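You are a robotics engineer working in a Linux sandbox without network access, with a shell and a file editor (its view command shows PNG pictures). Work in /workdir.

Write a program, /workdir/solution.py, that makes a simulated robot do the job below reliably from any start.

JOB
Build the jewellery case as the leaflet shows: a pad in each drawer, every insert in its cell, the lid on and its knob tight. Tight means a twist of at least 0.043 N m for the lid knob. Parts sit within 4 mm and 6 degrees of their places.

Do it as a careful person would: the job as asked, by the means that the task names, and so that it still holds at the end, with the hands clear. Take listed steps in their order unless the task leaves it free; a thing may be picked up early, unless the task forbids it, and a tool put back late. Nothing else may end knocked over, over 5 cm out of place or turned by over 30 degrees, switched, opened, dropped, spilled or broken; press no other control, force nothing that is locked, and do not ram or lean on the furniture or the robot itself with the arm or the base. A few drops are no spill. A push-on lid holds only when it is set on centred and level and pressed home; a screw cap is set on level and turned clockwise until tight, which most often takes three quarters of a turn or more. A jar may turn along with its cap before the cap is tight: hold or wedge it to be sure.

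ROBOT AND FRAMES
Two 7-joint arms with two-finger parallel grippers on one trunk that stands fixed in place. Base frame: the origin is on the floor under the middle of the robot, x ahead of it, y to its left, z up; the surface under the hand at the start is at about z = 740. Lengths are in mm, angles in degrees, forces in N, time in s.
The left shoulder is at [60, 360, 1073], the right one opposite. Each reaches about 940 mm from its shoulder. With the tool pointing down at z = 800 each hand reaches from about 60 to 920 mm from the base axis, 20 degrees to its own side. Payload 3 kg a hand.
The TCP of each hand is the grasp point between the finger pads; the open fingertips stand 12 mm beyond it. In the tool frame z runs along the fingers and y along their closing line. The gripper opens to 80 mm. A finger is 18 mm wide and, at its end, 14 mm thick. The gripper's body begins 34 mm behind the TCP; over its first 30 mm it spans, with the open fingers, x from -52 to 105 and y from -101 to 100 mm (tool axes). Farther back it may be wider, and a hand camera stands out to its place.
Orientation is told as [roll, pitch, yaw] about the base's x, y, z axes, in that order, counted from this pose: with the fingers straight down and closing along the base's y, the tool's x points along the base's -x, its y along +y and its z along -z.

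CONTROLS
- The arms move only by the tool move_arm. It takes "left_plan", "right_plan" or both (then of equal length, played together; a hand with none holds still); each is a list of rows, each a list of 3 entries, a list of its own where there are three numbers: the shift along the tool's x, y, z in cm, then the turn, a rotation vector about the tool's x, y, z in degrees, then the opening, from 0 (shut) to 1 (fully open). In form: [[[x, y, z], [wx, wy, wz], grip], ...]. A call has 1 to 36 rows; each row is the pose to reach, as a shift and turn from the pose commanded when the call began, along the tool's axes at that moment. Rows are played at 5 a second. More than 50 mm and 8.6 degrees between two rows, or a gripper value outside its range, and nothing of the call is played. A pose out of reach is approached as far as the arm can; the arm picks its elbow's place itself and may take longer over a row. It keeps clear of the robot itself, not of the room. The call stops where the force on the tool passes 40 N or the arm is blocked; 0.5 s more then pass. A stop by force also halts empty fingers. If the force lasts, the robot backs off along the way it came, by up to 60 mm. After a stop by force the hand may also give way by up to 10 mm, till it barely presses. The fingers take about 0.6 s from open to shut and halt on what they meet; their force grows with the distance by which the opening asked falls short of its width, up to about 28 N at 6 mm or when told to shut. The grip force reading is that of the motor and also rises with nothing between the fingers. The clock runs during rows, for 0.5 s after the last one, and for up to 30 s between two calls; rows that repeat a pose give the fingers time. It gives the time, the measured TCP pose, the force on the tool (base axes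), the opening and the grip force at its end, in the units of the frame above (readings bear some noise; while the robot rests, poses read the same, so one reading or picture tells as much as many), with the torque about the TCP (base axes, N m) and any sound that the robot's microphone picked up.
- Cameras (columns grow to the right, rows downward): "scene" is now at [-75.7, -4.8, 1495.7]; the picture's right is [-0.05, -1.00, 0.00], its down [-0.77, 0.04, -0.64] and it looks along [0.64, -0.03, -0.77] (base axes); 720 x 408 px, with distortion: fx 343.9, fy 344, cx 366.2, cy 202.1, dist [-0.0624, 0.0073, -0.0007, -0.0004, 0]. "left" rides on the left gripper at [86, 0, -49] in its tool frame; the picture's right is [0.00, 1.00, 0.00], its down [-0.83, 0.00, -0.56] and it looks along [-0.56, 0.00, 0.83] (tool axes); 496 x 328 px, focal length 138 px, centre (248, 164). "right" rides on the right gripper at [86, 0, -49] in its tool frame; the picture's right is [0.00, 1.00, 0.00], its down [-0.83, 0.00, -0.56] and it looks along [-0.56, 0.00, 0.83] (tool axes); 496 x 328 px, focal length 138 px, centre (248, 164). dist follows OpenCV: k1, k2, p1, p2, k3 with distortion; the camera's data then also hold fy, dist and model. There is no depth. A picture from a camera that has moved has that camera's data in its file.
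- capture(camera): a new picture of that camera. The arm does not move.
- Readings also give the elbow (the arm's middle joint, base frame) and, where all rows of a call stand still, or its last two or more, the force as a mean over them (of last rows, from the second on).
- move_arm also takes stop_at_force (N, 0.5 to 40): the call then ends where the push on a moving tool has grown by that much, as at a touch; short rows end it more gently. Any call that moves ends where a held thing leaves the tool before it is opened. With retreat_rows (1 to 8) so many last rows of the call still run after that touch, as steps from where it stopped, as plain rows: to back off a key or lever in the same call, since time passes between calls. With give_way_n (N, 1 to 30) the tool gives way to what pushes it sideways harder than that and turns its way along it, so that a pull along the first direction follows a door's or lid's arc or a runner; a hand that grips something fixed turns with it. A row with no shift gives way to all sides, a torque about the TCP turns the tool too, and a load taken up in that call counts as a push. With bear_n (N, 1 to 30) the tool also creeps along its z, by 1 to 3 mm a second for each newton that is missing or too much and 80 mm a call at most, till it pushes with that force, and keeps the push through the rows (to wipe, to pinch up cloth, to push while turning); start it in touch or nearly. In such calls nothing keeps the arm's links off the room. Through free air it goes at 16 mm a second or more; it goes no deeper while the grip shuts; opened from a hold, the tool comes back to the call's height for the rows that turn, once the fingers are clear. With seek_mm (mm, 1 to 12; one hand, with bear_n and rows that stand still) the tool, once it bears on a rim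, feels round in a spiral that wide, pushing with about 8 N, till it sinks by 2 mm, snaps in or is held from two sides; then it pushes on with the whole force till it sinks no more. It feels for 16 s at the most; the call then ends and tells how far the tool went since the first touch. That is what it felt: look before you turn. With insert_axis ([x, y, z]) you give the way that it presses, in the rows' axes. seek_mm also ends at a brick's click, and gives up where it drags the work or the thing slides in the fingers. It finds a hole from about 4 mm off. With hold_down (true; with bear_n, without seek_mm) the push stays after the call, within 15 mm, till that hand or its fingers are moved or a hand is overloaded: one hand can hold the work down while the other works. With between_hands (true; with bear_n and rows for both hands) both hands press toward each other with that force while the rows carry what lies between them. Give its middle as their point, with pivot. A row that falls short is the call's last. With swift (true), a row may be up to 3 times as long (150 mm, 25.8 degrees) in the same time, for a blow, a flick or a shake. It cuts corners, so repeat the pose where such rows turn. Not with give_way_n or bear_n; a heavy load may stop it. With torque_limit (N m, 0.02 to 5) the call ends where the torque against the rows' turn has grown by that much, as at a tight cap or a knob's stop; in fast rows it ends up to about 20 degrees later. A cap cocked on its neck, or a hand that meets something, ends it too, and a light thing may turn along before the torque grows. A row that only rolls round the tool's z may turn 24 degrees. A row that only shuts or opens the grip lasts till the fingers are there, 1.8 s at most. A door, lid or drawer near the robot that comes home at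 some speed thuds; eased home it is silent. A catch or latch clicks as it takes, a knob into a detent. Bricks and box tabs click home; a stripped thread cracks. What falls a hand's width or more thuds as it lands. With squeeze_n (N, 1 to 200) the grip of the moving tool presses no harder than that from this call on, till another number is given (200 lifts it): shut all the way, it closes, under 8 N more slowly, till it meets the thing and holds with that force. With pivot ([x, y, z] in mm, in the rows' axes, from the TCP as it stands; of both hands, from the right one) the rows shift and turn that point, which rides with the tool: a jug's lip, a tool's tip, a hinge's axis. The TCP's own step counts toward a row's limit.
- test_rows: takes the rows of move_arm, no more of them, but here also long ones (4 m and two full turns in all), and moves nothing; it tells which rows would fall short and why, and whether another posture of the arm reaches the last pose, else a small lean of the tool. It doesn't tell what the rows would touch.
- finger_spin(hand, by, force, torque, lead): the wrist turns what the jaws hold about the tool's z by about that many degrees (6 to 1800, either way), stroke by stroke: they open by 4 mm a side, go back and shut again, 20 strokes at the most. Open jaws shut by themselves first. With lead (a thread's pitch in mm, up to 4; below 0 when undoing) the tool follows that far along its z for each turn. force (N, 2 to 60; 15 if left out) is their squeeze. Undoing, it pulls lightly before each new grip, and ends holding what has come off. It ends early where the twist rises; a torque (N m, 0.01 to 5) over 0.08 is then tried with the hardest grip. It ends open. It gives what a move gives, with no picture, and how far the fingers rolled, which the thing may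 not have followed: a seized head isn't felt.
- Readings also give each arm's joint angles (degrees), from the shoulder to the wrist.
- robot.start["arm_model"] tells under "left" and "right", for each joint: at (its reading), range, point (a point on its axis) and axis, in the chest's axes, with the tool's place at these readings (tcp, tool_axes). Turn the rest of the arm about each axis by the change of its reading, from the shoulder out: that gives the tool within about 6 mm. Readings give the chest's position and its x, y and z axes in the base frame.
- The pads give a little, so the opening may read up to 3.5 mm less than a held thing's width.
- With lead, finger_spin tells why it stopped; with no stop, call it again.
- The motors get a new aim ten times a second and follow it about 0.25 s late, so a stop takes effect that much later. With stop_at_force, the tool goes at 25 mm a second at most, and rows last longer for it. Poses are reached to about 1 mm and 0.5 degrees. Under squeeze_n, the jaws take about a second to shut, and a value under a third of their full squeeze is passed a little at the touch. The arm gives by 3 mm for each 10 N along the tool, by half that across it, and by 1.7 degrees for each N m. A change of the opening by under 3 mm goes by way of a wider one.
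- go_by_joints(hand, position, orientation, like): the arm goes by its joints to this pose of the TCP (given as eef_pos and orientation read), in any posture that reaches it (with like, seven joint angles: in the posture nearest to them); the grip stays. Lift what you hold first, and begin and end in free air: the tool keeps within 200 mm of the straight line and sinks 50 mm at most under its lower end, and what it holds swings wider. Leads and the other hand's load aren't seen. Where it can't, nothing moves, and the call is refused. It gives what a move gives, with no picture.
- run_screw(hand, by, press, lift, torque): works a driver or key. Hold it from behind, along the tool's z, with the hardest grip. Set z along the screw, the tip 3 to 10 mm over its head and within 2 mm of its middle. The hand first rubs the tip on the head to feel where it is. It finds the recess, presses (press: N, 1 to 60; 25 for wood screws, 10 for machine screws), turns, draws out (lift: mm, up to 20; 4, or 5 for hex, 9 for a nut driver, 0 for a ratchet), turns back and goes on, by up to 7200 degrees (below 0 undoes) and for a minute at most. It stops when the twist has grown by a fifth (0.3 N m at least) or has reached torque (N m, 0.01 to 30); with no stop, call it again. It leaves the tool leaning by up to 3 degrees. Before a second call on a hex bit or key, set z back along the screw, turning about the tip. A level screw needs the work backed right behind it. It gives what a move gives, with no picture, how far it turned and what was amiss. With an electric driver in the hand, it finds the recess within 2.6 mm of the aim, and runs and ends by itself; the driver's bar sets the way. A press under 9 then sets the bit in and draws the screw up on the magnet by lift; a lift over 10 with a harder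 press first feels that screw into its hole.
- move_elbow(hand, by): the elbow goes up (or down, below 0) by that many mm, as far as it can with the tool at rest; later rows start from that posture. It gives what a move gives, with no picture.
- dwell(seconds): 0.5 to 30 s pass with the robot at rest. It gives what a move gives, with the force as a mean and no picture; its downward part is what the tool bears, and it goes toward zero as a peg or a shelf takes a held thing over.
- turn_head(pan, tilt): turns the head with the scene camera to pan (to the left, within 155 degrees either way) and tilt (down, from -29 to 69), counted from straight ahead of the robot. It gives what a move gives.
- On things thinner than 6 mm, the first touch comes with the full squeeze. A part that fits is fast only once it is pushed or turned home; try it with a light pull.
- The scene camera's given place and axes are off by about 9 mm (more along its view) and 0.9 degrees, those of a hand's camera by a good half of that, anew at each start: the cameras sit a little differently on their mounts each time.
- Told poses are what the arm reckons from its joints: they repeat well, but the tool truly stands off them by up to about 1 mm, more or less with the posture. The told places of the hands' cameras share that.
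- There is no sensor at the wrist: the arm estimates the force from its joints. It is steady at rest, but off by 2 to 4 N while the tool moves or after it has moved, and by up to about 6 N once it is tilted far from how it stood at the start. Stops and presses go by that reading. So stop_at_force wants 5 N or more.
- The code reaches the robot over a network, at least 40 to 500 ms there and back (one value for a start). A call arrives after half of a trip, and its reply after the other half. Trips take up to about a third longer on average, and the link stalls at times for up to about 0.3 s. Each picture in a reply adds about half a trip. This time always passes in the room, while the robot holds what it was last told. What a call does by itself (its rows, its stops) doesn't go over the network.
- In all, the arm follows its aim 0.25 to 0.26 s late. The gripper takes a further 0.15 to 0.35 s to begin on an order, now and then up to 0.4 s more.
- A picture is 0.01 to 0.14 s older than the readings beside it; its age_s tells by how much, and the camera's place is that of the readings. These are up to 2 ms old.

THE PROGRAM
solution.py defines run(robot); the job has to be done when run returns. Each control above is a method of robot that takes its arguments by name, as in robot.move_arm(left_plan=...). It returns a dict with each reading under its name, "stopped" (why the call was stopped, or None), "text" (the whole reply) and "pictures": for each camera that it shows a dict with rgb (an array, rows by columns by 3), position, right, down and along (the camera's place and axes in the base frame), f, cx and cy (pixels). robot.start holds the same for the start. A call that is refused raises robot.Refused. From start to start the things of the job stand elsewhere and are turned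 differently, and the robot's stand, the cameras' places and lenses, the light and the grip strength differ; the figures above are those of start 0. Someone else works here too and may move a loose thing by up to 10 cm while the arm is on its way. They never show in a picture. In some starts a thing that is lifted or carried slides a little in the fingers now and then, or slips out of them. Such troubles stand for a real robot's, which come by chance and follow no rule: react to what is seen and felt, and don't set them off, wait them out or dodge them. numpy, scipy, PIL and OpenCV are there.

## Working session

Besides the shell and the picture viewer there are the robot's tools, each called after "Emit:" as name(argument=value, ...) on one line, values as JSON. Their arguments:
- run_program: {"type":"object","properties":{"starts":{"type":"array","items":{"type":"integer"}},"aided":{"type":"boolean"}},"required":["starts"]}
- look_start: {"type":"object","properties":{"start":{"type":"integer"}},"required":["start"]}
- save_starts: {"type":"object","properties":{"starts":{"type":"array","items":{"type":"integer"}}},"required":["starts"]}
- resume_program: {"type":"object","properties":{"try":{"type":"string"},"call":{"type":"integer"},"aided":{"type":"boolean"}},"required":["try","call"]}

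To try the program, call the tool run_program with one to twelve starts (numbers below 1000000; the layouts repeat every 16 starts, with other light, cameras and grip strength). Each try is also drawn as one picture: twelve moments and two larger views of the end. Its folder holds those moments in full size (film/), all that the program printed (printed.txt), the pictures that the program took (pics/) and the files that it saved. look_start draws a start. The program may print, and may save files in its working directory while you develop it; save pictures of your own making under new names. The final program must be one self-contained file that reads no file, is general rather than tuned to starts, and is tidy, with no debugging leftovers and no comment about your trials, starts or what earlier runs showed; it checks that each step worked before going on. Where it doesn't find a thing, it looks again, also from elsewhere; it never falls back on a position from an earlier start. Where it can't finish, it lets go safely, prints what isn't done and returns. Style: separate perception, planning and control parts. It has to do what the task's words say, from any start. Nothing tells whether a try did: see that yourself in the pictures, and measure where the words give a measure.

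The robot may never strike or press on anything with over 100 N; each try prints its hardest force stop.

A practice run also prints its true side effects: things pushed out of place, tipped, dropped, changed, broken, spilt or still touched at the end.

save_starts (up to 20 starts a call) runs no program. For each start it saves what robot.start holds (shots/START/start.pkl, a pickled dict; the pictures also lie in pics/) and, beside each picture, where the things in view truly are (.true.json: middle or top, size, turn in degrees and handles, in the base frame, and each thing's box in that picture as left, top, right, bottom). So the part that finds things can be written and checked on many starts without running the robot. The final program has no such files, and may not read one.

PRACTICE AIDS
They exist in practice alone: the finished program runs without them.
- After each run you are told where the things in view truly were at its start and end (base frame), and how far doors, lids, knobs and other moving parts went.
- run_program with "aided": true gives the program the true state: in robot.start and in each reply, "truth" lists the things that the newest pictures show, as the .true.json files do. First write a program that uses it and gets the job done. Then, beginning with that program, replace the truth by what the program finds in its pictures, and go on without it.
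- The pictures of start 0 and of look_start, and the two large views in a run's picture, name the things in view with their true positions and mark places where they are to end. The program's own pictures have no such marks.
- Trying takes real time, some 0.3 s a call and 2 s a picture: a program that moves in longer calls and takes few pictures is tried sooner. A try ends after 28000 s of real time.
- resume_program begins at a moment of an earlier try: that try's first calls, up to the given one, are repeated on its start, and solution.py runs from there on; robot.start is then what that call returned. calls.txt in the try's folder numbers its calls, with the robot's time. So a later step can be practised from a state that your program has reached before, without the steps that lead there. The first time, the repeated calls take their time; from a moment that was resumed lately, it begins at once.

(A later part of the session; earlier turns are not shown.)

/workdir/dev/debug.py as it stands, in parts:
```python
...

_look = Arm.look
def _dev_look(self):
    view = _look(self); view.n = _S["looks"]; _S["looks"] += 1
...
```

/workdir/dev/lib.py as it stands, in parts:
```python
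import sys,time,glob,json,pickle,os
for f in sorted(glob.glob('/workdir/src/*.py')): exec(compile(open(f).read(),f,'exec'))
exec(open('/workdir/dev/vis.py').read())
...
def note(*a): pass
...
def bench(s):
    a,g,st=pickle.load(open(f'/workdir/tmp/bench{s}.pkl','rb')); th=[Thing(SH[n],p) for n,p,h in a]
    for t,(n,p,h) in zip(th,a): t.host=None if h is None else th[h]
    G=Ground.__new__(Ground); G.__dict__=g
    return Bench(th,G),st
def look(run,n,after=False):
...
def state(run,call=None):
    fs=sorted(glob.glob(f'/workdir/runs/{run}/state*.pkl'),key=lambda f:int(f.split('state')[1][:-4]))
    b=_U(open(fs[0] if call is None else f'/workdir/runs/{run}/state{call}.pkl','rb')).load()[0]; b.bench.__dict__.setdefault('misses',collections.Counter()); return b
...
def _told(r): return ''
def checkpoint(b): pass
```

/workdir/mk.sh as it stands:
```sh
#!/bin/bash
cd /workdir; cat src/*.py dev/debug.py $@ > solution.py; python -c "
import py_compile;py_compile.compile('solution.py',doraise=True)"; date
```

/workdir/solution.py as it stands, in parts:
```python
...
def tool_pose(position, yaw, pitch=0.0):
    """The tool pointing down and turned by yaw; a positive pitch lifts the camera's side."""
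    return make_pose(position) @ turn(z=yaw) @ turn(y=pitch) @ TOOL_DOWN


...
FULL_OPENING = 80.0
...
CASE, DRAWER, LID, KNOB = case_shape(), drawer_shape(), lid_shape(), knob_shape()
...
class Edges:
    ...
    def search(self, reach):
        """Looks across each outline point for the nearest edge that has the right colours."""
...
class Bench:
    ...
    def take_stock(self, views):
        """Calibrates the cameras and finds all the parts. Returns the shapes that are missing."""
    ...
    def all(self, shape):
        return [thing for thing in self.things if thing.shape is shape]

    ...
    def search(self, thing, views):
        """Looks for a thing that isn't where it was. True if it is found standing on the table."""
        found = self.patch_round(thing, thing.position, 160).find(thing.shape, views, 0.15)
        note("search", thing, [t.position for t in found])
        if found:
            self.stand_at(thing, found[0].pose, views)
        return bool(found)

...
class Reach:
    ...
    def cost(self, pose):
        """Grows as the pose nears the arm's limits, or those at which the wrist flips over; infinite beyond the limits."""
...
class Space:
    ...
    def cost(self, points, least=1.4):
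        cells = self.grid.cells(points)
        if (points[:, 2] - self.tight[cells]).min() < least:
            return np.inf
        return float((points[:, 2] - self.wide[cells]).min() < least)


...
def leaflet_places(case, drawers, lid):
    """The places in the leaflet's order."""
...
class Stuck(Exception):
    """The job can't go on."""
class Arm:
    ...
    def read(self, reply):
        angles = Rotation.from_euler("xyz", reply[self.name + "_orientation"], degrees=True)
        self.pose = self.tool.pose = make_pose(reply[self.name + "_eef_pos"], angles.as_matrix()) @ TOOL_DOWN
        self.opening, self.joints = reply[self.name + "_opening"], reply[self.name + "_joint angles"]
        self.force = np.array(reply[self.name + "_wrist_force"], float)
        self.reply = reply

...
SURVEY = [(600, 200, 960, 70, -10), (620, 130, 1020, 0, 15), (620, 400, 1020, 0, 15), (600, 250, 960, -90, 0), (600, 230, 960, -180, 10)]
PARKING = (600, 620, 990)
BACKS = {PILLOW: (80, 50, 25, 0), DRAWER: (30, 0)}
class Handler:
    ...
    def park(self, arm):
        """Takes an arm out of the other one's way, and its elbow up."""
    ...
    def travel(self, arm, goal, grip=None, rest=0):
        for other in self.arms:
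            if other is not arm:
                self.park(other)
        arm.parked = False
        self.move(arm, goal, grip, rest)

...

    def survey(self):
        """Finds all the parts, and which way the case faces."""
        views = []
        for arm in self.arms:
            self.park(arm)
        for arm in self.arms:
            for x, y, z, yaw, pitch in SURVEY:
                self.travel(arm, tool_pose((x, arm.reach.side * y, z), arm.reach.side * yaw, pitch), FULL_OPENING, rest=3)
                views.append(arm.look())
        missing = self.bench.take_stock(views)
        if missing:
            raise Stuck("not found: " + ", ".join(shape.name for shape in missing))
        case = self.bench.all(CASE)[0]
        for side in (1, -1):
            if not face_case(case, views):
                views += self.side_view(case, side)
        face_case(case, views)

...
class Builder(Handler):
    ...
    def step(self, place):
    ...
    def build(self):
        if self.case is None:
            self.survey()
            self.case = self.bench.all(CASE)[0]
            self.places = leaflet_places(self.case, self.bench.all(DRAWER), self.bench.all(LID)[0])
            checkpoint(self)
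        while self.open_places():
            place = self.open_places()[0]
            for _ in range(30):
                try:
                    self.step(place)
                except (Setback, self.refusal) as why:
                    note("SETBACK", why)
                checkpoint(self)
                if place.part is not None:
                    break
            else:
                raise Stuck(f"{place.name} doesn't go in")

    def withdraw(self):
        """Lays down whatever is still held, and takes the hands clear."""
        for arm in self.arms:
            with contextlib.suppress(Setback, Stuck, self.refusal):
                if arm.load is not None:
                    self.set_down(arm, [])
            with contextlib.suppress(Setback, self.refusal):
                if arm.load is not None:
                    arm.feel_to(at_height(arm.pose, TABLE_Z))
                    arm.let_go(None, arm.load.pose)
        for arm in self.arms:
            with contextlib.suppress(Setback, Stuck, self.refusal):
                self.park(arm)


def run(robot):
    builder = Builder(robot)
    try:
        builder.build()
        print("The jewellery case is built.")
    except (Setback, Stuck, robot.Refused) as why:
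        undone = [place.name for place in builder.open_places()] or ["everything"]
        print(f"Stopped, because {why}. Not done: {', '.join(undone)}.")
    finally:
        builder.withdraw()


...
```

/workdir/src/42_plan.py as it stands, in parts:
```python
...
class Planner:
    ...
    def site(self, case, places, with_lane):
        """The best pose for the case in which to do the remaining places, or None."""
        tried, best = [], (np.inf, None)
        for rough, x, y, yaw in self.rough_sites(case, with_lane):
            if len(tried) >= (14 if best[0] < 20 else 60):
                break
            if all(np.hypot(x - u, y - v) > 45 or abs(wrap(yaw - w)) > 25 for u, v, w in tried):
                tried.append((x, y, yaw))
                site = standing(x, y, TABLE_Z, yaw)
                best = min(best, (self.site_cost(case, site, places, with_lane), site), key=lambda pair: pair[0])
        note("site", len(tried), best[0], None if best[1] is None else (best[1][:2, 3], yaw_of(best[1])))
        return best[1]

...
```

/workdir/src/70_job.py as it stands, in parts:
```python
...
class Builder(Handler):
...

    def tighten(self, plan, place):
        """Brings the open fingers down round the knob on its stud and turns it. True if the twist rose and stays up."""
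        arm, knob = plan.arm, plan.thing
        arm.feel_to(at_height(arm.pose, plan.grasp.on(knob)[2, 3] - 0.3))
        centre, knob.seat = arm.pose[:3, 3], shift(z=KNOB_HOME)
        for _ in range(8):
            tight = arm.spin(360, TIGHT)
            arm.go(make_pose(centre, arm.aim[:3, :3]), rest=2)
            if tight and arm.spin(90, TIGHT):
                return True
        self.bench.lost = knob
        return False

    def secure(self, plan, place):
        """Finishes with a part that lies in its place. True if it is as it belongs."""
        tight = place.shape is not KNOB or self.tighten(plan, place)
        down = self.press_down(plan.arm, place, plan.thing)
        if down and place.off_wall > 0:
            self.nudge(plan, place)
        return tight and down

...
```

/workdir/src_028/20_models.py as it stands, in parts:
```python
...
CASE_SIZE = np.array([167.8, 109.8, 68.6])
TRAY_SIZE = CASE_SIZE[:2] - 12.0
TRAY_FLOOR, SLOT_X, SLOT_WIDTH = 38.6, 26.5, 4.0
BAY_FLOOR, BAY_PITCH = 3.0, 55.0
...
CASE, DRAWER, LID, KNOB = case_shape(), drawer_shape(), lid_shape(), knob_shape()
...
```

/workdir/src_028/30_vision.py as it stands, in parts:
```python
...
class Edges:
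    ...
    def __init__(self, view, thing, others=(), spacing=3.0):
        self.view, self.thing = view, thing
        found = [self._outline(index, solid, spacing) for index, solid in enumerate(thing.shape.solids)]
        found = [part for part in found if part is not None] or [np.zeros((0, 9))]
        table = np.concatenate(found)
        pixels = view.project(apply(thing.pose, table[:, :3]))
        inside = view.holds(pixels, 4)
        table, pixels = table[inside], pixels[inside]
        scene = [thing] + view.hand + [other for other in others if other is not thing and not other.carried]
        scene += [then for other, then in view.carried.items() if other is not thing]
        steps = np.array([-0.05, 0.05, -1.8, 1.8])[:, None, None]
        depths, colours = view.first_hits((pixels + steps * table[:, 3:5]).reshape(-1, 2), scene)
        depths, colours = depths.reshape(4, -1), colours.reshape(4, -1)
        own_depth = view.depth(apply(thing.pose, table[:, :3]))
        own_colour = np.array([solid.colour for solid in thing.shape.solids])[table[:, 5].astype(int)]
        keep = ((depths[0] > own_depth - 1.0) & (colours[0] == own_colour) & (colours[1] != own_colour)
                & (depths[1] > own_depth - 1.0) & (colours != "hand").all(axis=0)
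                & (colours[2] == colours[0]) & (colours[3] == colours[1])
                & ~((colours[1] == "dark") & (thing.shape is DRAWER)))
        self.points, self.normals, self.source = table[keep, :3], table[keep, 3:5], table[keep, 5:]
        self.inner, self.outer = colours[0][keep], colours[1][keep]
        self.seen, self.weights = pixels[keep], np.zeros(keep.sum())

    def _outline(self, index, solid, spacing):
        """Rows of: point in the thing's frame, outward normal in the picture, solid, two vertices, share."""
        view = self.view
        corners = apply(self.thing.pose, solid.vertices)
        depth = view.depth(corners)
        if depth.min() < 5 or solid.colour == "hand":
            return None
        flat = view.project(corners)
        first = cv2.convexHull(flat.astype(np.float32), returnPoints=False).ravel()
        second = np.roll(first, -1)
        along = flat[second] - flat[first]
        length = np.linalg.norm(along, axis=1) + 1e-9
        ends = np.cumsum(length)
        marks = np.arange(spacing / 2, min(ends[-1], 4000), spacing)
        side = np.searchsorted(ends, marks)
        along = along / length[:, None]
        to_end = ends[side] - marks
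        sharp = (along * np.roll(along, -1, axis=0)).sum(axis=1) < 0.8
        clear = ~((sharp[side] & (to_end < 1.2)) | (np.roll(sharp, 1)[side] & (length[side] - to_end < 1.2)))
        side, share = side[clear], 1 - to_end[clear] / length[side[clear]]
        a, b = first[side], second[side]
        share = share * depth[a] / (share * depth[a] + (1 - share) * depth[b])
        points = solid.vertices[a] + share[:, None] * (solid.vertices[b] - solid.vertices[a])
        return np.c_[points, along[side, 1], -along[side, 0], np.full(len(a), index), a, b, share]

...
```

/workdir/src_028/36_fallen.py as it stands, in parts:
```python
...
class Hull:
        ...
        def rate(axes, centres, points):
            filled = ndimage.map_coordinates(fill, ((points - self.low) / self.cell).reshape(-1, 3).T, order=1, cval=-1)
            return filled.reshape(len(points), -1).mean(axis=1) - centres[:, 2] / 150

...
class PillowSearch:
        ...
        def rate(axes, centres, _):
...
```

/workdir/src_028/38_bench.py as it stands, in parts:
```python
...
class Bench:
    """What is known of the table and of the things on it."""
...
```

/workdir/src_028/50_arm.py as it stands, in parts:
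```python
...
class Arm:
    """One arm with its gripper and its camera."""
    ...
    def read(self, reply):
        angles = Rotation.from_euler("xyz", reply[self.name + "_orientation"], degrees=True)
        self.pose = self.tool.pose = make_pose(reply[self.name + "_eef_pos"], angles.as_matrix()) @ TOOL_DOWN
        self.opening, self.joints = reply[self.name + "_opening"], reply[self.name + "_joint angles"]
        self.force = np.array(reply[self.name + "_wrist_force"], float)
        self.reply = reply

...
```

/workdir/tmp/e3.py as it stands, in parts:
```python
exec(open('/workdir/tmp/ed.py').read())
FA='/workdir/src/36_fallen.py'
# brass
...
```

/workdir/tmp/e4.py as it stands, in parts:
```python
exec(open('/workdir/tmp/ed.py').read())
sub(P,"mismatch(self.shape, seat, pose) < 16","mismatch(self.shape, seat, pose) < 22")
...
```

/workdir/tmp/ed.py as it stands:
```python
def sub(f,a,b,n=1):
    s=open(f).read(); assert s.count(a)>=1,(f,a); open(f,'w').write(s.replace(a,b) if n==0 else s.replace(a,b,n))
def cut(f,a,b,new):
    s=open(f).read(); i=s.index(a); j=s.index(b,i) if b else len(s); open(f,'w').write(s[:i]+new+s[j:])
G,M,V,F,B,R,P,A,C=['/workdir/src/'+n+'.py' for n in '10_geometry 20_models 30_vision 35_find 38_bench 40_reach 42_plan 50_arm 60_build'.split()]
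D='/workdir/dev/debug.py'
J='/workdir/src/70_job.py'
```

```bash
cd /workdir && cat src/36_fallen.py
```

```text
def relief(bodies, grid, ground):
    """The height of the ground, and of the convex bodies on it, over each cell of the grid."""
    heights = np.zeros(grid.x.shape, np.float32)
    for corners in sorted(bodies, key=lambda corners: corners[:, 2].max()):
        grid.paint(heights, corners, float(corners[:, 2].max()))
    return np.maximum(heights, ground.heights if grid is WHOLE_TABLE else ground.heights[WHOLE_TABLE.cells(np.dstack([grid.x, grid.y]))])


class Patch:
    """A patch of the table with the known things on it."""

    def __init__(self, grid, known, ground):
        self.grid, self.known, self.ground = grid, known, ground
        bodies = [apply(thing.pose, solid.vertices) for thing in known for solid in thing.shape.solids]
        self.floor = cv2.erode(relief(bodies, grid, ground), np.ones((2, 2), np.uint8))

    def under(self, points):
        return self.floor[self.grid.cells(points)]

    def find(self, shape, views, least=0.1):
        """The thing of that shape that stands on the bare table here, in a list; it is empty if there is none."""
        allowed = self.ground.room_at(np.dstack([self.grid.x, self.grid.y])) > 5
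        return find([shape], views, self.grid, allowed, self.known, least)

    def sight(self, view, colour):
        """For each pixel: how far the known things leave the sight free for a new thing of that colour, and whether it ends off the table."""
        rows, columns = np.mgrid[0:view.height:2, 0:view.width:2] + 0.5
        pixels = np.c_[columns.ravel(), rows.ravel()]
        depth, colours = view.first_hits(pixels, self.known + view.hand)
        unclear = (colours == colour) | (colours == "hand")
        afield = (colours == "table") & (self.ground.room_at(view.on_plane(pixels, TABLE_Z)) < 1)

        def image(values):
            return cv2.resize(values.reshape(rows.shape).astype(np.float32), (view.width, view.height), interpolation=cv2.INTER_NEAREST)

        return image(depth.clip(0, 2000)) * (1 - cv2.dilate(image(unclear), np.ones((5, 5), np.uint8))), image(afield)

    def climb(self, rating, body, turns, centres):
        """Takes a swarm of poses for a body's points uphill by random steps, from coarse to fine. Returns the best, with their scores.

        rating(blur) gives a function that scores the poses. A body that sinks into the known things loses."""
        random, arms = np.random.default_rng(0), np.sqrt(body.var(axis=0).sum() - body.var(axis=0))

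        def scores(rate, turns, centres):
            axes = turns.as_matrix()
            points = body @ axes.transpose(0, 2, 1) + centres[:, None]
            return rate(axes, centres, points) - 2 * soft(self.under(points) - points[..., 2], 1, 5).mean(axis=1)

        for blur, step in ((3, 7), (1.5, 3.5), (0.7, 1.8), (0.4, 0.9)):
            rate = rating(blur)
            best = scores(rate, turns, centres)
            for _ in range(24):
                twists = Rotation.from_rotvec(0.35 * step / arms * random.normal(size=centres.shape))
                trial = turns * twists, centres + step / 2 * random.normal(size=centres.shape)
                score = scores(rate, *trial)
                better = (score > best)[:, None]
                turns = Rotation.from_quat(np.where(better, trial[0].as_quat(), turns.as_quat()))
                centres, best = np.where(better, trial[1], centres), np.maximum(score, best)
            order = np.argsort(-best)[:len(best) // 2]
            turns, centres, best = turns[order], centres[order], best[order]
        return [(score, make_pose(centre, axes)) for score, centre, axes in zip(best, centres, turns.as_matrix())]


class Hull:
    """The space over a patch, with how much the views agree that something new of one colour fills each cell."""

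    def __init__(self, colour, views, patch):
        grid = patch.grid
        self.patch, self.low, self.cell = patch, np.r_[grid.low, TABLE_Z - 2 * grid.cell], grid.cell
        levels = np.arange(self.low[2], TABLE_Z + 115, grid.cell)
        points = np.stack(np.broadcast_arrays(grid.x[..., None], grid.y[..., None], levels), axis=-1)
        flat, total, seen = points.reshape(len(points), -1, 3), 0.0, 0.0
        for view in views:
            free, afield = patch.sight(view, colour)
            evidence, pixels = np.minimum(2.5 * view.layer(colour) - 1.5, 1 - 0.8 * afield).astype(np.float32), view.project(flat)
            weight = view.holds(pixels, 1) * (view.depth(flat) < sample(free, pixels))
            total, seen = total + weight * sample(evidence, pixels), seen + weight
        self.fill = (total / np.maximum(seen, 0.7 * len(views))).reshape(points.shape[:3]).astype(np.float32)
        self.above = levels > patch.floor[..., None] - grid.cell

    def lumps(self, count):
        """The cells of the largest filled lumps, as points."""
        labels, _ = ndimage.label((self.fill > 0.35) & self.above)
        sizes = np.bincount(labels.ravel())[1:]
        return [np.argwhere(labels == label + 1) * self.cell + self.low for label in np.argsort(-sizes)[:count] if sizes[label] > 15]

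    def rating(self, blur):
        fill = ndimage.gaussian_filter(self.fill, blur)

        def rate(axes, centres, points):
            filled = ndimage.map_coordinates(fill, ((points - self.low) / self.cell).reshape(-1, 3).T, order=1, cval=-1)
            return filled.reshape(len(points), -1).mean(axis=1) - centres[:, 2] / 150

        return rate

    def poses(self, shape, lump, count):
        """Distinct poses near a lump at which the shape lies best and lowest within the filled space."""
        random = np.random.default_rng(0)
        solids = [solid.vertices for solid in shape.solids if solid.colour == shape.colour]
        body = np.array([random.dirichlet((1, 1)) @ random.choice(solids[k % len(solids)], 2) for k in range(96)]) - shape.middle
        swarm = 1600 if shape.radius > 45 else 700
        leans = Rotation.from_rotvec(np.radians(18) * random.normal(size=(swarm, 3))) * Rotation.from_euler("z", random.uniform(0, 7, (swarm, 1)))
        turns = leans if shape in (CASE, LID, DRAWER) else Rotation.random(swarm, random_state=random)
        centres, found = random.choice(lump, swarm) - turns.apply(random.choice(body, swarm)), []
        for _, frame_at_middle in self.patch.climb(self.rating, body, turns, centres):
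            pose = frame_at_middle @ shift(*-shape.middle)
            if len(found) < count and all(mismatch(shape, pose, other) > 4 for other in found):
                found.append(pose)
        return found


def face_points(axis):
    """On the pillow's face that looks along an axis: 16 points round its rim, the same a step inward, and 9 within."""
    (a, b, depth), steps = np.roll(PILLOW.size / 2, -axis - 1), (-0.66, -0.22, 0.22, 0.66)
    rims = [[(side * (a - inset), b * step) for side in (-1, 1) for step in steps]
            + [(a * step, side * (b - inset)) for side in (-1, 1) for step in steps] for inset in (1.4, 2.4)]
    flat = np.array(rims[0] + rims[1] + list(itertools.product((7 - a, 0, a - 7), (7 - b, 0, b - 7))))
    return np.roll(np.c_[flat, np.full(len(flat), depth - 3)], axis + 1, axis=1)


class PillowSearch:
    """Looks over a patch for a pillow. It has the table's colour, so only the faint rims of its lit faces give it away."""

    FACES = np.array([face_points(axis) for axis in range(3)])
    BODY = np.array(list(itertools.product(*[(-1, -0.5, 0, 0.5, 1)] * 2, (-1, 1)))) * (PILLOW.size / 2 - 2.5)

    def __init__(self, views, patch):
        self.views, self.patch = views, patch
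        self.sights = [patch.sight(view, PILLOW.colour)[0] for view in views]
        self.clues = [self._clues(view) for view in views]

    @staticmethod
    def _clues(view):
        """For each pixel: the direction to the lighter side of an edge there, and how little it looks like a lit face."""
        light = np.log(cv2.GaussianBlur(view.image.mean(axis=2), (0, 0), 1.0) + 0.05)
        slope = np.dstack([cv2.Scharr(light, cv2.CV_32F, *d, scale=1 / 32) for d in ((1, 0), (0, 1))])
        strength = np.linalg.norm(slope, axis=2) + 1e-6
        ridge = soft(strength - cv2.GaussianBlur(strength.clip(0, 0.06), (0, 0), 2.5), 0.002, 0.016)
        ridge *= soft(strength / cv2.dilate(strength, np.ones((3, 3))), 0.5, 0.9)
        unlike = np.max([*view.colours.values(), soft(-view.brightness, -0.8, -0.5), soft(strength, 0.05, 0.12)], axis=0)
        return np.dstack([slope * (ridge / strength)[..., None], unlike]).astype(np.float32)

    def rating(self, blur):
        blurred = [np.dstack([cv2.GaussianBlur(clues[..., :2], (0, 0), 1.3 * blur) * (0.8 + 0.7 * blur), clues[..., 2]]) for clues in self.clues]

        def rate(axes, centres, _):
            faces = (self.FACES * np.sign(axes[:, 2])[..., None, None]) @ axes.transpose(0, 2, 1)[:, None] + centres[:, None, None]
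            faces, light, total, seen = faces.reshape(len(axes), -1, 3), soft(np.abs(axes[:, 2]), 0.35, 0.8), 0.0, 0.0
            for view, clues, sight in zip(self.views, blurred, self.sights):
                pixels = view.project(faces)
                shown = view.holds(pixels, 2) * (view.depth(faces) < sample(sight, pixels) + 3)
                values, pixels = (array.reshape(len(axes), 3, 41, -1) for array in (sample(clues, pixels) * shown[..., None], pixels))
                inward = pixels[:, :, 16:32] - pixels[:, :, :16]
                agreement = (values[:, :, :16, :2] * inward).sum(axis=3) / (np.linalg.norm(inward, axis=3) + 1e-6)
                total += np.maximum(agreement, -0.3 * agreement).mean(axis=2) - values[:, :, 32:, 2].mean(axis=2)
                seen += shown.reshape(len(axes), 3, 41).mean(axis=2)
            return (total / np.maximum(seen, 0.8 * len(self.views)) * light).sum(axis=1) / light.sum(axis=1) ** 0.7

        return rate

    def result(self, least):
        """The pose that the views bear out best, or None if it scores less than that."""
        grid, random, count = self.patch.grid, np.random.default_rng(0), 24000
        lying = Rotation.from_euler("z", random.uniform(0, 7, (count, 1))) * Rotation.create_group("O")[random.integers(24, size=count)]
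        turns = Rotation.from_rotvec(random.normal(size=(count, 3)) * random.choice((0, 0.4), (count, 1))) * lying
        centres = np.c_[random.uniform(grid.low + 25, grid.high - 25, (count, 2)), np.zeros(count)]
        points = self.BODY @ turns.as_matrix().transpose(0, 2, 1) + centres[:, None]
        lifts = np.sort(self.patch.under(points) - points[..., 2], axis=1)[np.arange(count), random.choice((-1, -12), count)] + 2
        centres[:, 2], points = lifts, points + lifts[:, None, None] * UP
        best = np.argsort(-self.rating(3)(turns.as_matrix(), centres, points))[:1200]
        score, frame_at_middle = self.patch.climb(self.rating, self.BODY, turns[best], centres[best])[0]
        note("fallen", score, frame_at_middle[:3, 3], tilt_of(frame_at_middle))
        return min((frame_at_middle @ turn(x=flip) @ shift(*-PILLOW.middle) for flip in (0, 180)), key=tilt_of) if score > least else None


def mismatch(shape, first, second):
    """How far apart the outlines of a shape at two poses lie."""
    directions = Rotation.create_group("I").apply(UP)
    reaches = [(apply(pose, shape.vertices) @ directions.T).max(axis=0) for pose in (first, second)]
    return np.abs(reaches[0] - reaches[1]).max()


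def about_middle(shape, x=0.0, y=0.0, z=0.0):
    return shift(*shape.middle) @ turn(x, y, z) @ shift(*-shape.middle)


def resting(shape, pose, level=TABLE_Z):
    """The pose, let down or lifted till the shape just touches that level."""
    return raised(pose, level - apply(pose, shape.vertices)[:, 2].min())


def levelled(shape, pose):
    """The nearest pose at which one of a shape's axes is plumb."""
    axis = np.abs(pose[2, :3]).argmax()
    plumb = pose[:3, axis] * np.sign(pose[2, axis])
    centre = shift(*apply(pose, shape.middle))
    return centre @ make_pose(rotation=Rotation.align_vectors([UP], [plumb])[0].as_matrix()) @ inverse(centre) @ pose


def facing(pose, before):
    """The pose or its half turn, whichever faces more as the other one does."""
    return pose @ turn(z=180 * (abs(wrap(yaw_of(pose) - yaw_of(before))) > 90))


def stands_on_table(thing):
    upright = standing(*thing.centre[:2], TABLE_Z, yaw_of(thing.pose))
    return tilt_of(thing.pose) < 20 and mismatch(thing.shape, thing.pose, upright) < (5 if thing.shape is PILLOW else 2.8)


def lies_flat(thing):
    """Whether a thing is a divider that lies on its face on the table."""
    return thing.shape in DIVIDERS and apply(thing.pose, thing.shape.vertices)[:, 2].max() < TABLE_Z + 5


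LOOK_ALIKES = {ROLL: [(90, 0, 0), (180, 0, 0), (270, 0, 0)], STUD_PAD: [(0, 0, 90)], KNOB: [(180, 0, 0)], DRAWER: [(0, 0, 180)]}
MARKS = {STUD_PAD: [(x, y, STUD_PAD.height) for x in (-12, 12) for y in (-11, 11)],
         LONG_DIVIDER: [(x, 0, z) for x in (-SLOT_X, SLOT_X) for z in (19, 23)], SHORT_DIVIDER: [(0, 0, z) for z in (5, 7, 9)]}


def marks_shown(shape, pose, views):
    """How plainly the views show the holes or notches of a shape at that pose."""
    marks, offsets = np.array(MARKS[shape]), np.arange(-7, 7.1, 0.5)
    contrasts, weights = [0.2], [0.1]
    for view in views:
        eye = apply(inverse(pose), view.pose[:3, 3]) - marks.mean(axis=0)
        colours = sample(view.image, view.project(apply(pose, marks[:, None] + offsets[:, None] * (1, 0, 0))))
        around = np.median(colours, axis=1, keepdims=True)
        contrast = np.linalg.norm(colours - around, axis=2) / np.linalg.norm(around, axis=2)
        contrasts.append(np.median(contrast[:, np.abs(offsets) < 3].max(axis=1)))
        weights.append(soft((eye[2] if shape is STUD_PAD else abs(eye[1])) / np.linalg.norm(eye), 0.3, 0.6) * (120 / np.linalg.norm(eye)) ** 2)
    return np.average(contrasts, weights=weights)


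class Search:
    """Looks over a patch of the table for a thing that may lie any way up, on the table or on the known things."""

    def __init__(self, shape, views, patch):
        self.shape, self.views, self.patch, self.known = shape, views, patch, patch.known

    def usual_poses(self):
        """Where the shape seems to stand on the table or, if it is a divider, to lie flat."""
        shape, rest = self.shape, np.eye(4)
        if shape in DIVIDERS:
            rest = resting(shape, about_middle(shape, 90), 0)
            shape = Shape("flat divider", [Solid(apply(rest, shape.vertices), shape.colour)], shape.colour)
        return [thing.pose @ rest for thing in self.patch.find(shape, self.views)]

    def fit(self, pose, lying):
        """Fits the shape to the edges, freely or on the level. Returns the evidence for it, its support and the thing."""
        thing = Thing(self.shape, pose)
        chosen, freedom = best_views(thing, self.views, 3), np.array((6, 6, 0, 0, 0, 12) if lying else (6, 6, 6, 12, 12, 12), float)
        if not chosen:
            return -np.inf, 0.0, thing
        share = fit_pose(thing, chosen, freedom, self.known, (4, 2.5, 1.5), inverse(pose) @ shift(*thing.centre))
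        weights = np.concatenate([Edges(view, thing, self.known).search(2).robust_weights(1.2) for view in chosen])
        sunk = max(0.0, TABLE_Z - 1 - apply(thing.pose, self.shape.vertices)[:, 2].min())
        likelihood = (1 + 0.25 * lying) * (1 + 0.12 * (self.shape is ROLL) * thing.pose[2, 2]) / (1 + sunk / 5)
        return (weights - 0.25).sum() * likelihood, share, thing

    def fits(self, pose):
        """The free fit from a pose, and the fits on each of the levels that lie close under it."""
        level_pose = levelled(self.shape, pose)
        inner = apply(level_pose, self.shape.middle + np.array(list(itertools.product(np.linspace(-0.35, 0.35, 7), repeat=3))) * self.shape.size)
        under, bottom = self.patch.under(inner), apply(level_pose, self.shape.vertices)[:, 2].min()
        levels = [level for level in {np.quantile(under, 0.5, method="lower"), under.max()} if abs(level - bottom) < 14]
        return [self.fit(pose, False)] + [self.fit(resting(self.shape, level_pose, level), True) for level in levels]

    def result(self, guesses=()):
        """The pose that the views bear out best, or None."""
        shape, trials = self.shape, [self.fit(pose, True) for pose in self.usual_poses()]
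        hull = Hull(shape.colour, self.views, self.patch)
        guesses = [*guesses, *(pose for lump in hull.lumps(3) for pose in hull.poses(shape, lump, 3))]
        trials += [trial for pose in guesses for trial in self.fits(pose)]
        for _, _, thing in sorted(trials, key=lambda trial: -trial[0])[:2]:
            for angles in [(0, 0, 0)] + LOOK_ALIKES.get(shape, []):
                trials += self.fits(thing.pose @ about_middle(shape, *angles))
        evidence, share, thing = max(trials, key=lambda trial: trial[0], default=(0, 0, None))
        note("fallen", evidence, share, thing and (thing.centre, tilt_of(thing.pose)))
        return self.right_way_up(thing) if evidence > 3 and share > 0.3 else None

    def right_way_up(self, thing):
        """Chooses among the poses that have the same outline."""
        shape, pose = self.shape, thing.pose
        if shape is KNOB:
            return pose @ turn(z=np.degrees(np.arctan2(-pose[2, 0], pose[2, 1])))
        poses = [pose, pose @ about_middle(shape, 180)]
        if shape in MARKS:
            return max(poses, key=lambda pose: marks_shown(shape, pose, best_views(thing, self.views, 3)))
        return min(poses, key=tilt_of) if shape is PAD else pose
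```

```bash
cd /workdir && cat > tmp/e.py <<'EOF'
exec(open('/workdir/tmp/ed.py').read())
cut(C,'''    def survey(self):''','''        case = self.bench.all(CASE)[0]
        for side''','''    def overview(self, offset):
        """Views of the whole table by both hands, from the usual places shifted by the offset."""
        views = []
        for arm, (*spot, yaw, pitch) in itertools.product(self.arms, SURVEY):
            self.travel(arm, tool_pose(np.add(spot, offset) * (1, arm.reach.side, 1), arm.reach.side * yaw, pitch), FULL_OPENING, rest=3)
            views.append(arm.look())
        return views

    def survey(self):
        """Finds all the parts, and which way the case faces. While some are missing, it looks again from elsewhere."""
        for arm in self.arms:
            self.park(arm)
        for offset in SURVEY_OFFSETS:
            views = self.overview(offset)
            missing = self.bench.take_stock(views)
            if not missing:
                break
        else:
            raise Stuck("these can't be found: " + ", ".join(shape.name for shape in missing))
''')
sub(C,'''PARKING = (600''','''SURVEY_OFFSETS = [(0, 0, 0), (-40, 50, 0), (-20, -30, 40)]
PARKING = (600''')
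sub(J,'''    except (Setback, Stuck, robot.Refused) as why:
        undone''','''    except Exception as why:
        undone''')
sub(J,'''        print(f"Stopped, because {why}. Not done: {', '.join(undone)}.")
    finally:
        builder.withdraw()''','''        print(f"Stopped: {why}. Not done: {', '.join(undone)}.")
    builder.withdraw()''')
EOF
python tmp/e.py
cat > fin.py <<'EOF'
"Builds the final solution.py from src: strips the development hooks."
import ast,glob,re,sys,builtins,collections
s=''.join(open(f).read() for f in sorted(glob.glob('/workdir/src/*.py')))
def sub(a,b):
    global s
    assert s.count(a)==1,a; s=s.replace(a,b)
sub('''        if self.case is None:
            self.survey()
            self.case = self.bench.all(CASE)[0]
            self.places = leaflet_places(self.case, self.bench.all(DRAWER), self.bench.all(LID)[0])
            checkpoint(self)
''','''        self.survey()
        self.case = self.bench.all(CASE)[0]
        self.places = leaflet_places(self.case, self.bench.all(DRAWER), self.bench.all(LID)[0])
''')
sub('''                try:
                    self.step(place)
                except (Setback, self.refusal) as why:
                    note("SETBACK", why)
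''','''                with contextlib.suppress(Setback, self.refusal):
                    self.step(place)
''')
lines=s.split('\n'); drop=set()
for n in ast.walk(ast.parse(s)):
    if isinstance(n,ast.Expr) and isinstance(n.value,ast.Call) and getattr(n.value.func,'id','') in('note','checkpoint'):
        drop|=set(range(n.lineno-1,n.end_lineno))
s='\n'.join(l for k,l in enumerate(lines) if k not in drop)
tree=ast.parse(s)
assert not re.search(r'\b(note|checkpoint|_told|pickle|open|truth)\(',s)
for f in ast.walk(tree):
    if isinstance(f,ast.FunctionDef):
        st={n.id for n in ast.walk(f) if isinstance(n,ast.Name) and isinstance(n.ctx,ast.Store)}|{a.arg for a in f.args.args}
        ld={n.id for n in ast.walk(f) if isinstance(n,ast.Name) and isinstance(n.ctx,ast.Load)}
        u=st-ld-{'_','self'}
        if u: print('unused in',f.name,u)
words=collections.Counter(re.findall(r'\w+',re.sub(r'""".*?"""','',s,flags=re.S)))
defs={n.name for n in ast.walk(tree) if isinstance(n,(ast.FunctionDef,ast.ClassDef))}|{n.id for b in tree.body if isinstance(b,ast.Assign) for t in b.targets for n in ast.walk(t) if isinstance(n,ast.Name)}
attrs={n.attr for n in ast.walk(tree) if isinstance(n,ast.Attribute) and isinstance(n.ctx,ast.Store)}
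loaded={n.attr for n in ast.walk(tree) if isinstance(n,ast.Attribute) and isinstance(n.ctx,ast.Load)}
print('used once:',[d for d in defs if words[d]<2 and d!='run'],'attrs never read:',attrs-loaded)
known={n.id for n in ast.walk(tree) if isinstance(n,ast.Name) and isinstance(n.ctx,ast.Store)}|defs|{n.arg for n in ast.walk(tree) if isinstance(n,ast.arg)}|{(a.asname or a.name) for n in ast.walk(tree) if isinstance(n,(ast.Import,ast.ImportFrom)) for a in n.names}|set(dir(builtins))|{n.name for n in ast.walk(tree) if isinstance(n,ast.ExceptHandler)}
print('undefined:',{n.id for n in ast.walk(tree) if isinstance(n,ast.Name)}-known)
L=[len(l) for l in s.split('\n')]
print(len(L),'lines; longer than 120:',sum(l>120 for l in L),'130:',sum(l>130 for l in L),'140:',sum(l>140 for l in L))
open(sys.argv[1] if len(sys.argv)>1 else '/workdir/solution.py','w').write(s)
EOF
python fin.py tmp/final.py
cat > tmp/t.py <<'EOF'
exec(open('/workdir/dev/lib.py').read())
b=state('028_start75',82)
for o in SURVEY_OFFSETS:
    print([round(a.reach.cost(tool_pose(np.add(s,o)*(1,a.reach.side,1),a.reach.side*y,p)),2) for a in b.arms for *s,y,p in SURVEY])
EOF
python tmp/t.py
```

```text
unused in site {'rough'}
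unused in tighten {'place'}
unused in rate {'axes'}
used once: ['TRAY_SIZE'] attrs never read: {'force', 'source'}
undefined: set()
2692 lines; longer than 120: 93 130: 37 140: 11
[np.float64(0.77), 0.0, 0.0, 0.0, 0.0, np.float64(0.77), 0.0, 0.0, 0.0, 0.0]
[np.float64(0.56), 0.0, 0.0, 0.0, 0.0, np.float64(0.56), 0.0, 0.0, 0.0, 0.0]
[np.float64(0.95), 0.0, 0.0, 0.0, 0.0, np.float64(0.95), 0.0, 0.0, 0.0, 0.0]
```

```bash
cd /workdir && grep -n "source" dev/*.py tmp/*.py | head -5; cat > tmp/e.py <<'EOF'
exec(open('/workdir/tmp/ed.py').read())
sub(M,'TRAY_SIZE = CASE_SIZE[:2] - 12.0\n','')
sub(V,'np.zeros((0, 9))','np.zeros((0, 6))')
sub(V,'self.points, self.normals, self.source = table[keep, :3], table[keep, 3:5], table[keep, 5:]','self.points, self.normals = table[keep, :3], table[keep, 3:5]')
sub(V,'outward normal in the picture, solid, two vertices, share."""','outward normal in the picture, index of the solid."""')
sub(V,'np.full(len(a), index), a, b, share]','np.full(len(a), index)]')
sub(P,'for rough, x, y, yaw in self.rough_sites','for _, x, y, yaw in self.rough_sites')
sub(J,'def tighten(self, plan, place):','def tighten(self, plan):')
sub(J,'self.tighten(plan, place)','self.tighten(plan)')
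sub('/workdir/src/36_fallen.py','''        def rate(axes, centres, points):
            filled''','''        def rate(_, centres, points):
            filled''')
sub(A,'''        self.force = np.array(reply[self.name + "_wrist_force"], float)
''','')
sub(D,'_look = Arm.look\n','''Arm.force = property(lambda self: np.array(self.reply[self.name + "_wrist_force"], float))
_look = Arm.look
''')
EOF
python tmp/e.py; python fin.py tmp/final.py; cat > dev/s2.py <<'EOF'

_ts = Bench.take_stock
_N = [0]
def _ts2(self, views):
    missing = _ts(self, views); _N[0] += 1
    note("STOCK", _N[0], missing, [(t.shape.name, t.position) for t in self.things])
    return missing or ([KNOB] if _N[0] < 3 else [])
Bench.take_stock = _ts2
def experiment(builder):
    builder.survey()
EOF
./mk.sh dev/s2.py
```

```text
dev/meas.py:51:                s=e.source; k=o['off'][s[:,0].astype(int)]
tmp/final.py:445:        self.points, self.normals, self.source = table[keep, :3], table[keep, 3:5], table[keep, 5:]
used once: [] attrs never read: set()
undefined: set()
2690 lines; longer than 120: 93 130: 37 140: 11
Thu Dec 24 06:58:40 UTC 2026
```

Emit:
run_program(starts=[3], aided=true)

```text
start 3: the program ran to its end; ended at 223 s after 71 calls; force stops 0; side effects: none; picture: runs/029_start3/film.png
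truly, at the start (base frame, mm): jewellery case middle [695.0, -9.0, 774.0], turned -147.0 degrees; small drawer middle [485.0, 4.0, 755.0], turned -92.0 degrees; drawer pad middle [715.0, 158.0, 748.0], turned -100.0 degrees; small drawer middle [482.0, 223.0, 755.0], turned -90.0 degrees; drawer pad middle [622.0, 285.0, 748.0], turned -35.0 degrees; small drawer middle [467.0, 92.0, 755.0], turned 107.0 degrees; drawer pad middle [448.0, 398.0, 748.0], turned 21.0 degrees; long divider middle [594.0, 479.0, 759.0], turned 4.0 degrees; short divider middle [595.0, 447.0, 759.0], turned 4.0 degrees; short divider middle [597.0, 415.0, 759.0], turned 4.0 degrees; ring roll middle [409.0, -243.0, 748.0], turned -54.0 degrees; ring roll middle [439.0, -323.0, 748.0], turned -118.0 degrees; ring roll middle [757.0, -459.0, 748.0], turned 161.0 degrees; watch pillow middle [421.0, -101.0, 753.0], turned 152.0 degrees; stud pad middle [587.0, -396.0, 748.0], turned 148.0 degrees; watch pillow middle [456.0, -429.0, 753.0], turned -29.0 degrees
truly, at the end (base frame, mm): jewellery case middle [695.0, -9.0, 774.0], turned -147.0 degrees; small drawer middle [485.0, 4.0, 755.0], turned -92.0 degrees; drawer pad middle [715.0, 158.0, 748.0], turned -100.0 degrees; small drawer middle [482.0, 223.0, 755.0], turned -90.0 degrees; drawer pad middle [622.0, 285.0, 748.0], turned -35.0 degrees; small drawer middle [467.0, 92.0, 755.0], turned 107.0 degrees; drawer pad middle [448.0, 398.0, 748.0], turned 21.0 degrees; long divider middle [594.0, 479.0, 759.0], turned 4.0 degrees; short divider middle [595.0, 447.0, 759.0], turned 4.0 degrees; short divider middle [597.0, 415.0, 759.0], turned 4.0 degrees; ring roll middle [409.0, -243.0, 748.0], turned -54.0 degrees; ring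 roll middle [439.0, -323.0, 748.0], turned -118.0 degrees; ring roll middle [757.0, -459.0, 748.0], turned 161.0 degrees; watch pillow middle [421.0, -101.0, 753.0], turned 152.0 degrees; stud pad middle [587.0, -396.0, 748.0], turned 148.0 degrees; watch pillow middle [456.0, -429.0, 753.0], turned -29.0 degrees
```

```bash
cd /workdir && grep -c . runs/029_start3/log.txt; grep "STOCK\|EXC\|STOPPED\|failed" runs/029_start3/log.txt | cut -c1-900; ./mk.sh
```

```text
34
[23 50] STOCK 1 () ((case,[694.14  -8.41 740.  ]),(rack,[595.36 446.92 740.  ]),(lid,[ 689.55 -246.67  740.  ]),(drawer,[461.18  89.82 740.  ]),(drawer,[486.32 223.11 740.  ]),(drawer,[489.3    4.43 740.  ]),(drawer pad,[621.93 285.15 740.  ]),(drawer pad,[714.1  157.89 740.  ]),(drawer pad,[447.62 398.98 740.  ]),(watch pillow,[ 456.21 -428.82  740.  ]),(watch pillow,[ 420.69 -100.84  740.  ]),(stud pad,[ 549.96 -135.03  740.  ]),(stud pad,[ 586.21 -395.66  740.  ]),(knob,[ 568.91 -332.22  740.  ]),(ring roll,[ 408.77 -243.5   740.  ]),(ring roll,[ 438.57 -322.32  740.  ]),(ring roll,[ 756.12 -457.06  740.  ]),(long divider,[593.19 478.85 745.  ]),(short divider,[595.36 446.92 745.  ]),(short divider,[597.53 415.   745.  ]))
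[47 136] STOCK 2 () ((case,[693.78  -7.98 740.  ]),(rack,[595.36 447.08 740.  ]),(lid,[ 689.32 -246.56  740.  ]),(drawer,[461.    89.45 740.  ]),(drawer,[486.45 223.2  740.  ]),(drawer,[489.22   4.29 740.  ]),(drawer pad,[621.69 285.32 740.  ]),(drawer pad,[447.2  398.91 740.  ]),(drawer pad,[714.92 157.45 740.  ]),(watch pillow,[ 419.97 -102.13  740.  ]),(watch pillow,[ 454.5 -431.8  740. ]),(stud pad,[ 585.94 -395.51  740.  ]),(stud pad,[ 549.65 -135.64  740.  ]),(knob,[ 568.17 -332.68  740.  ]),(ring roll,[ 437.57 -323.13  740.  ]),(ring roll,[ 407.93 -243.47  740.  ]),(ring roll,[ 757.3  -458.67  740.  ]),(long divider,[593.3  479.01 745.  ]),(short divider,[595.36 447.08 745.  ]),(short divider,[597.41 415.14 745.  ]))
[71 222] STOCK 3 () ((case,[694.47  -8.24 740.  ]),(rack,[595.6 446.9 740. ]),(lid,[ 689.57 -246.77  740.  ]),(drawer,[460.85  90.11 740.  ]),(drawer,[486.57 223.31 740.  ]),(drawer,[489.03   4.61 740.  ]),(drawer pad,[714.25 158.24 740.  ]),(drawer pad,[621.74 285.19 740.  ]),(drawer pad,[446.85 399.45 740.  ]),(watch pillow,[ 455.96 -427.46  740.  ]),(watch pillow,[ 420.43 -100.21  740.  ]),(stud pad,[ 549.69 -134.89  740.  ]),(stud pad,[ 585.56 -395.14  740.  ]),(knob,[ 568.37 -332.12  740.  ]),(ring roll,[ 407.43 -242.21  740.  ]),(ring roll,[ 756.57 -458.39  740.  ]),(ring roll,[ 437.26 -321.64  740.  ]),(long divider,[593.76 478.85 745.  ]),(short divider,[595.6 446.9 745. ]),(short divider,[597.44 414.95 745.  ]))
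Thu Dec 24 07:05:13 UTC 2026
```

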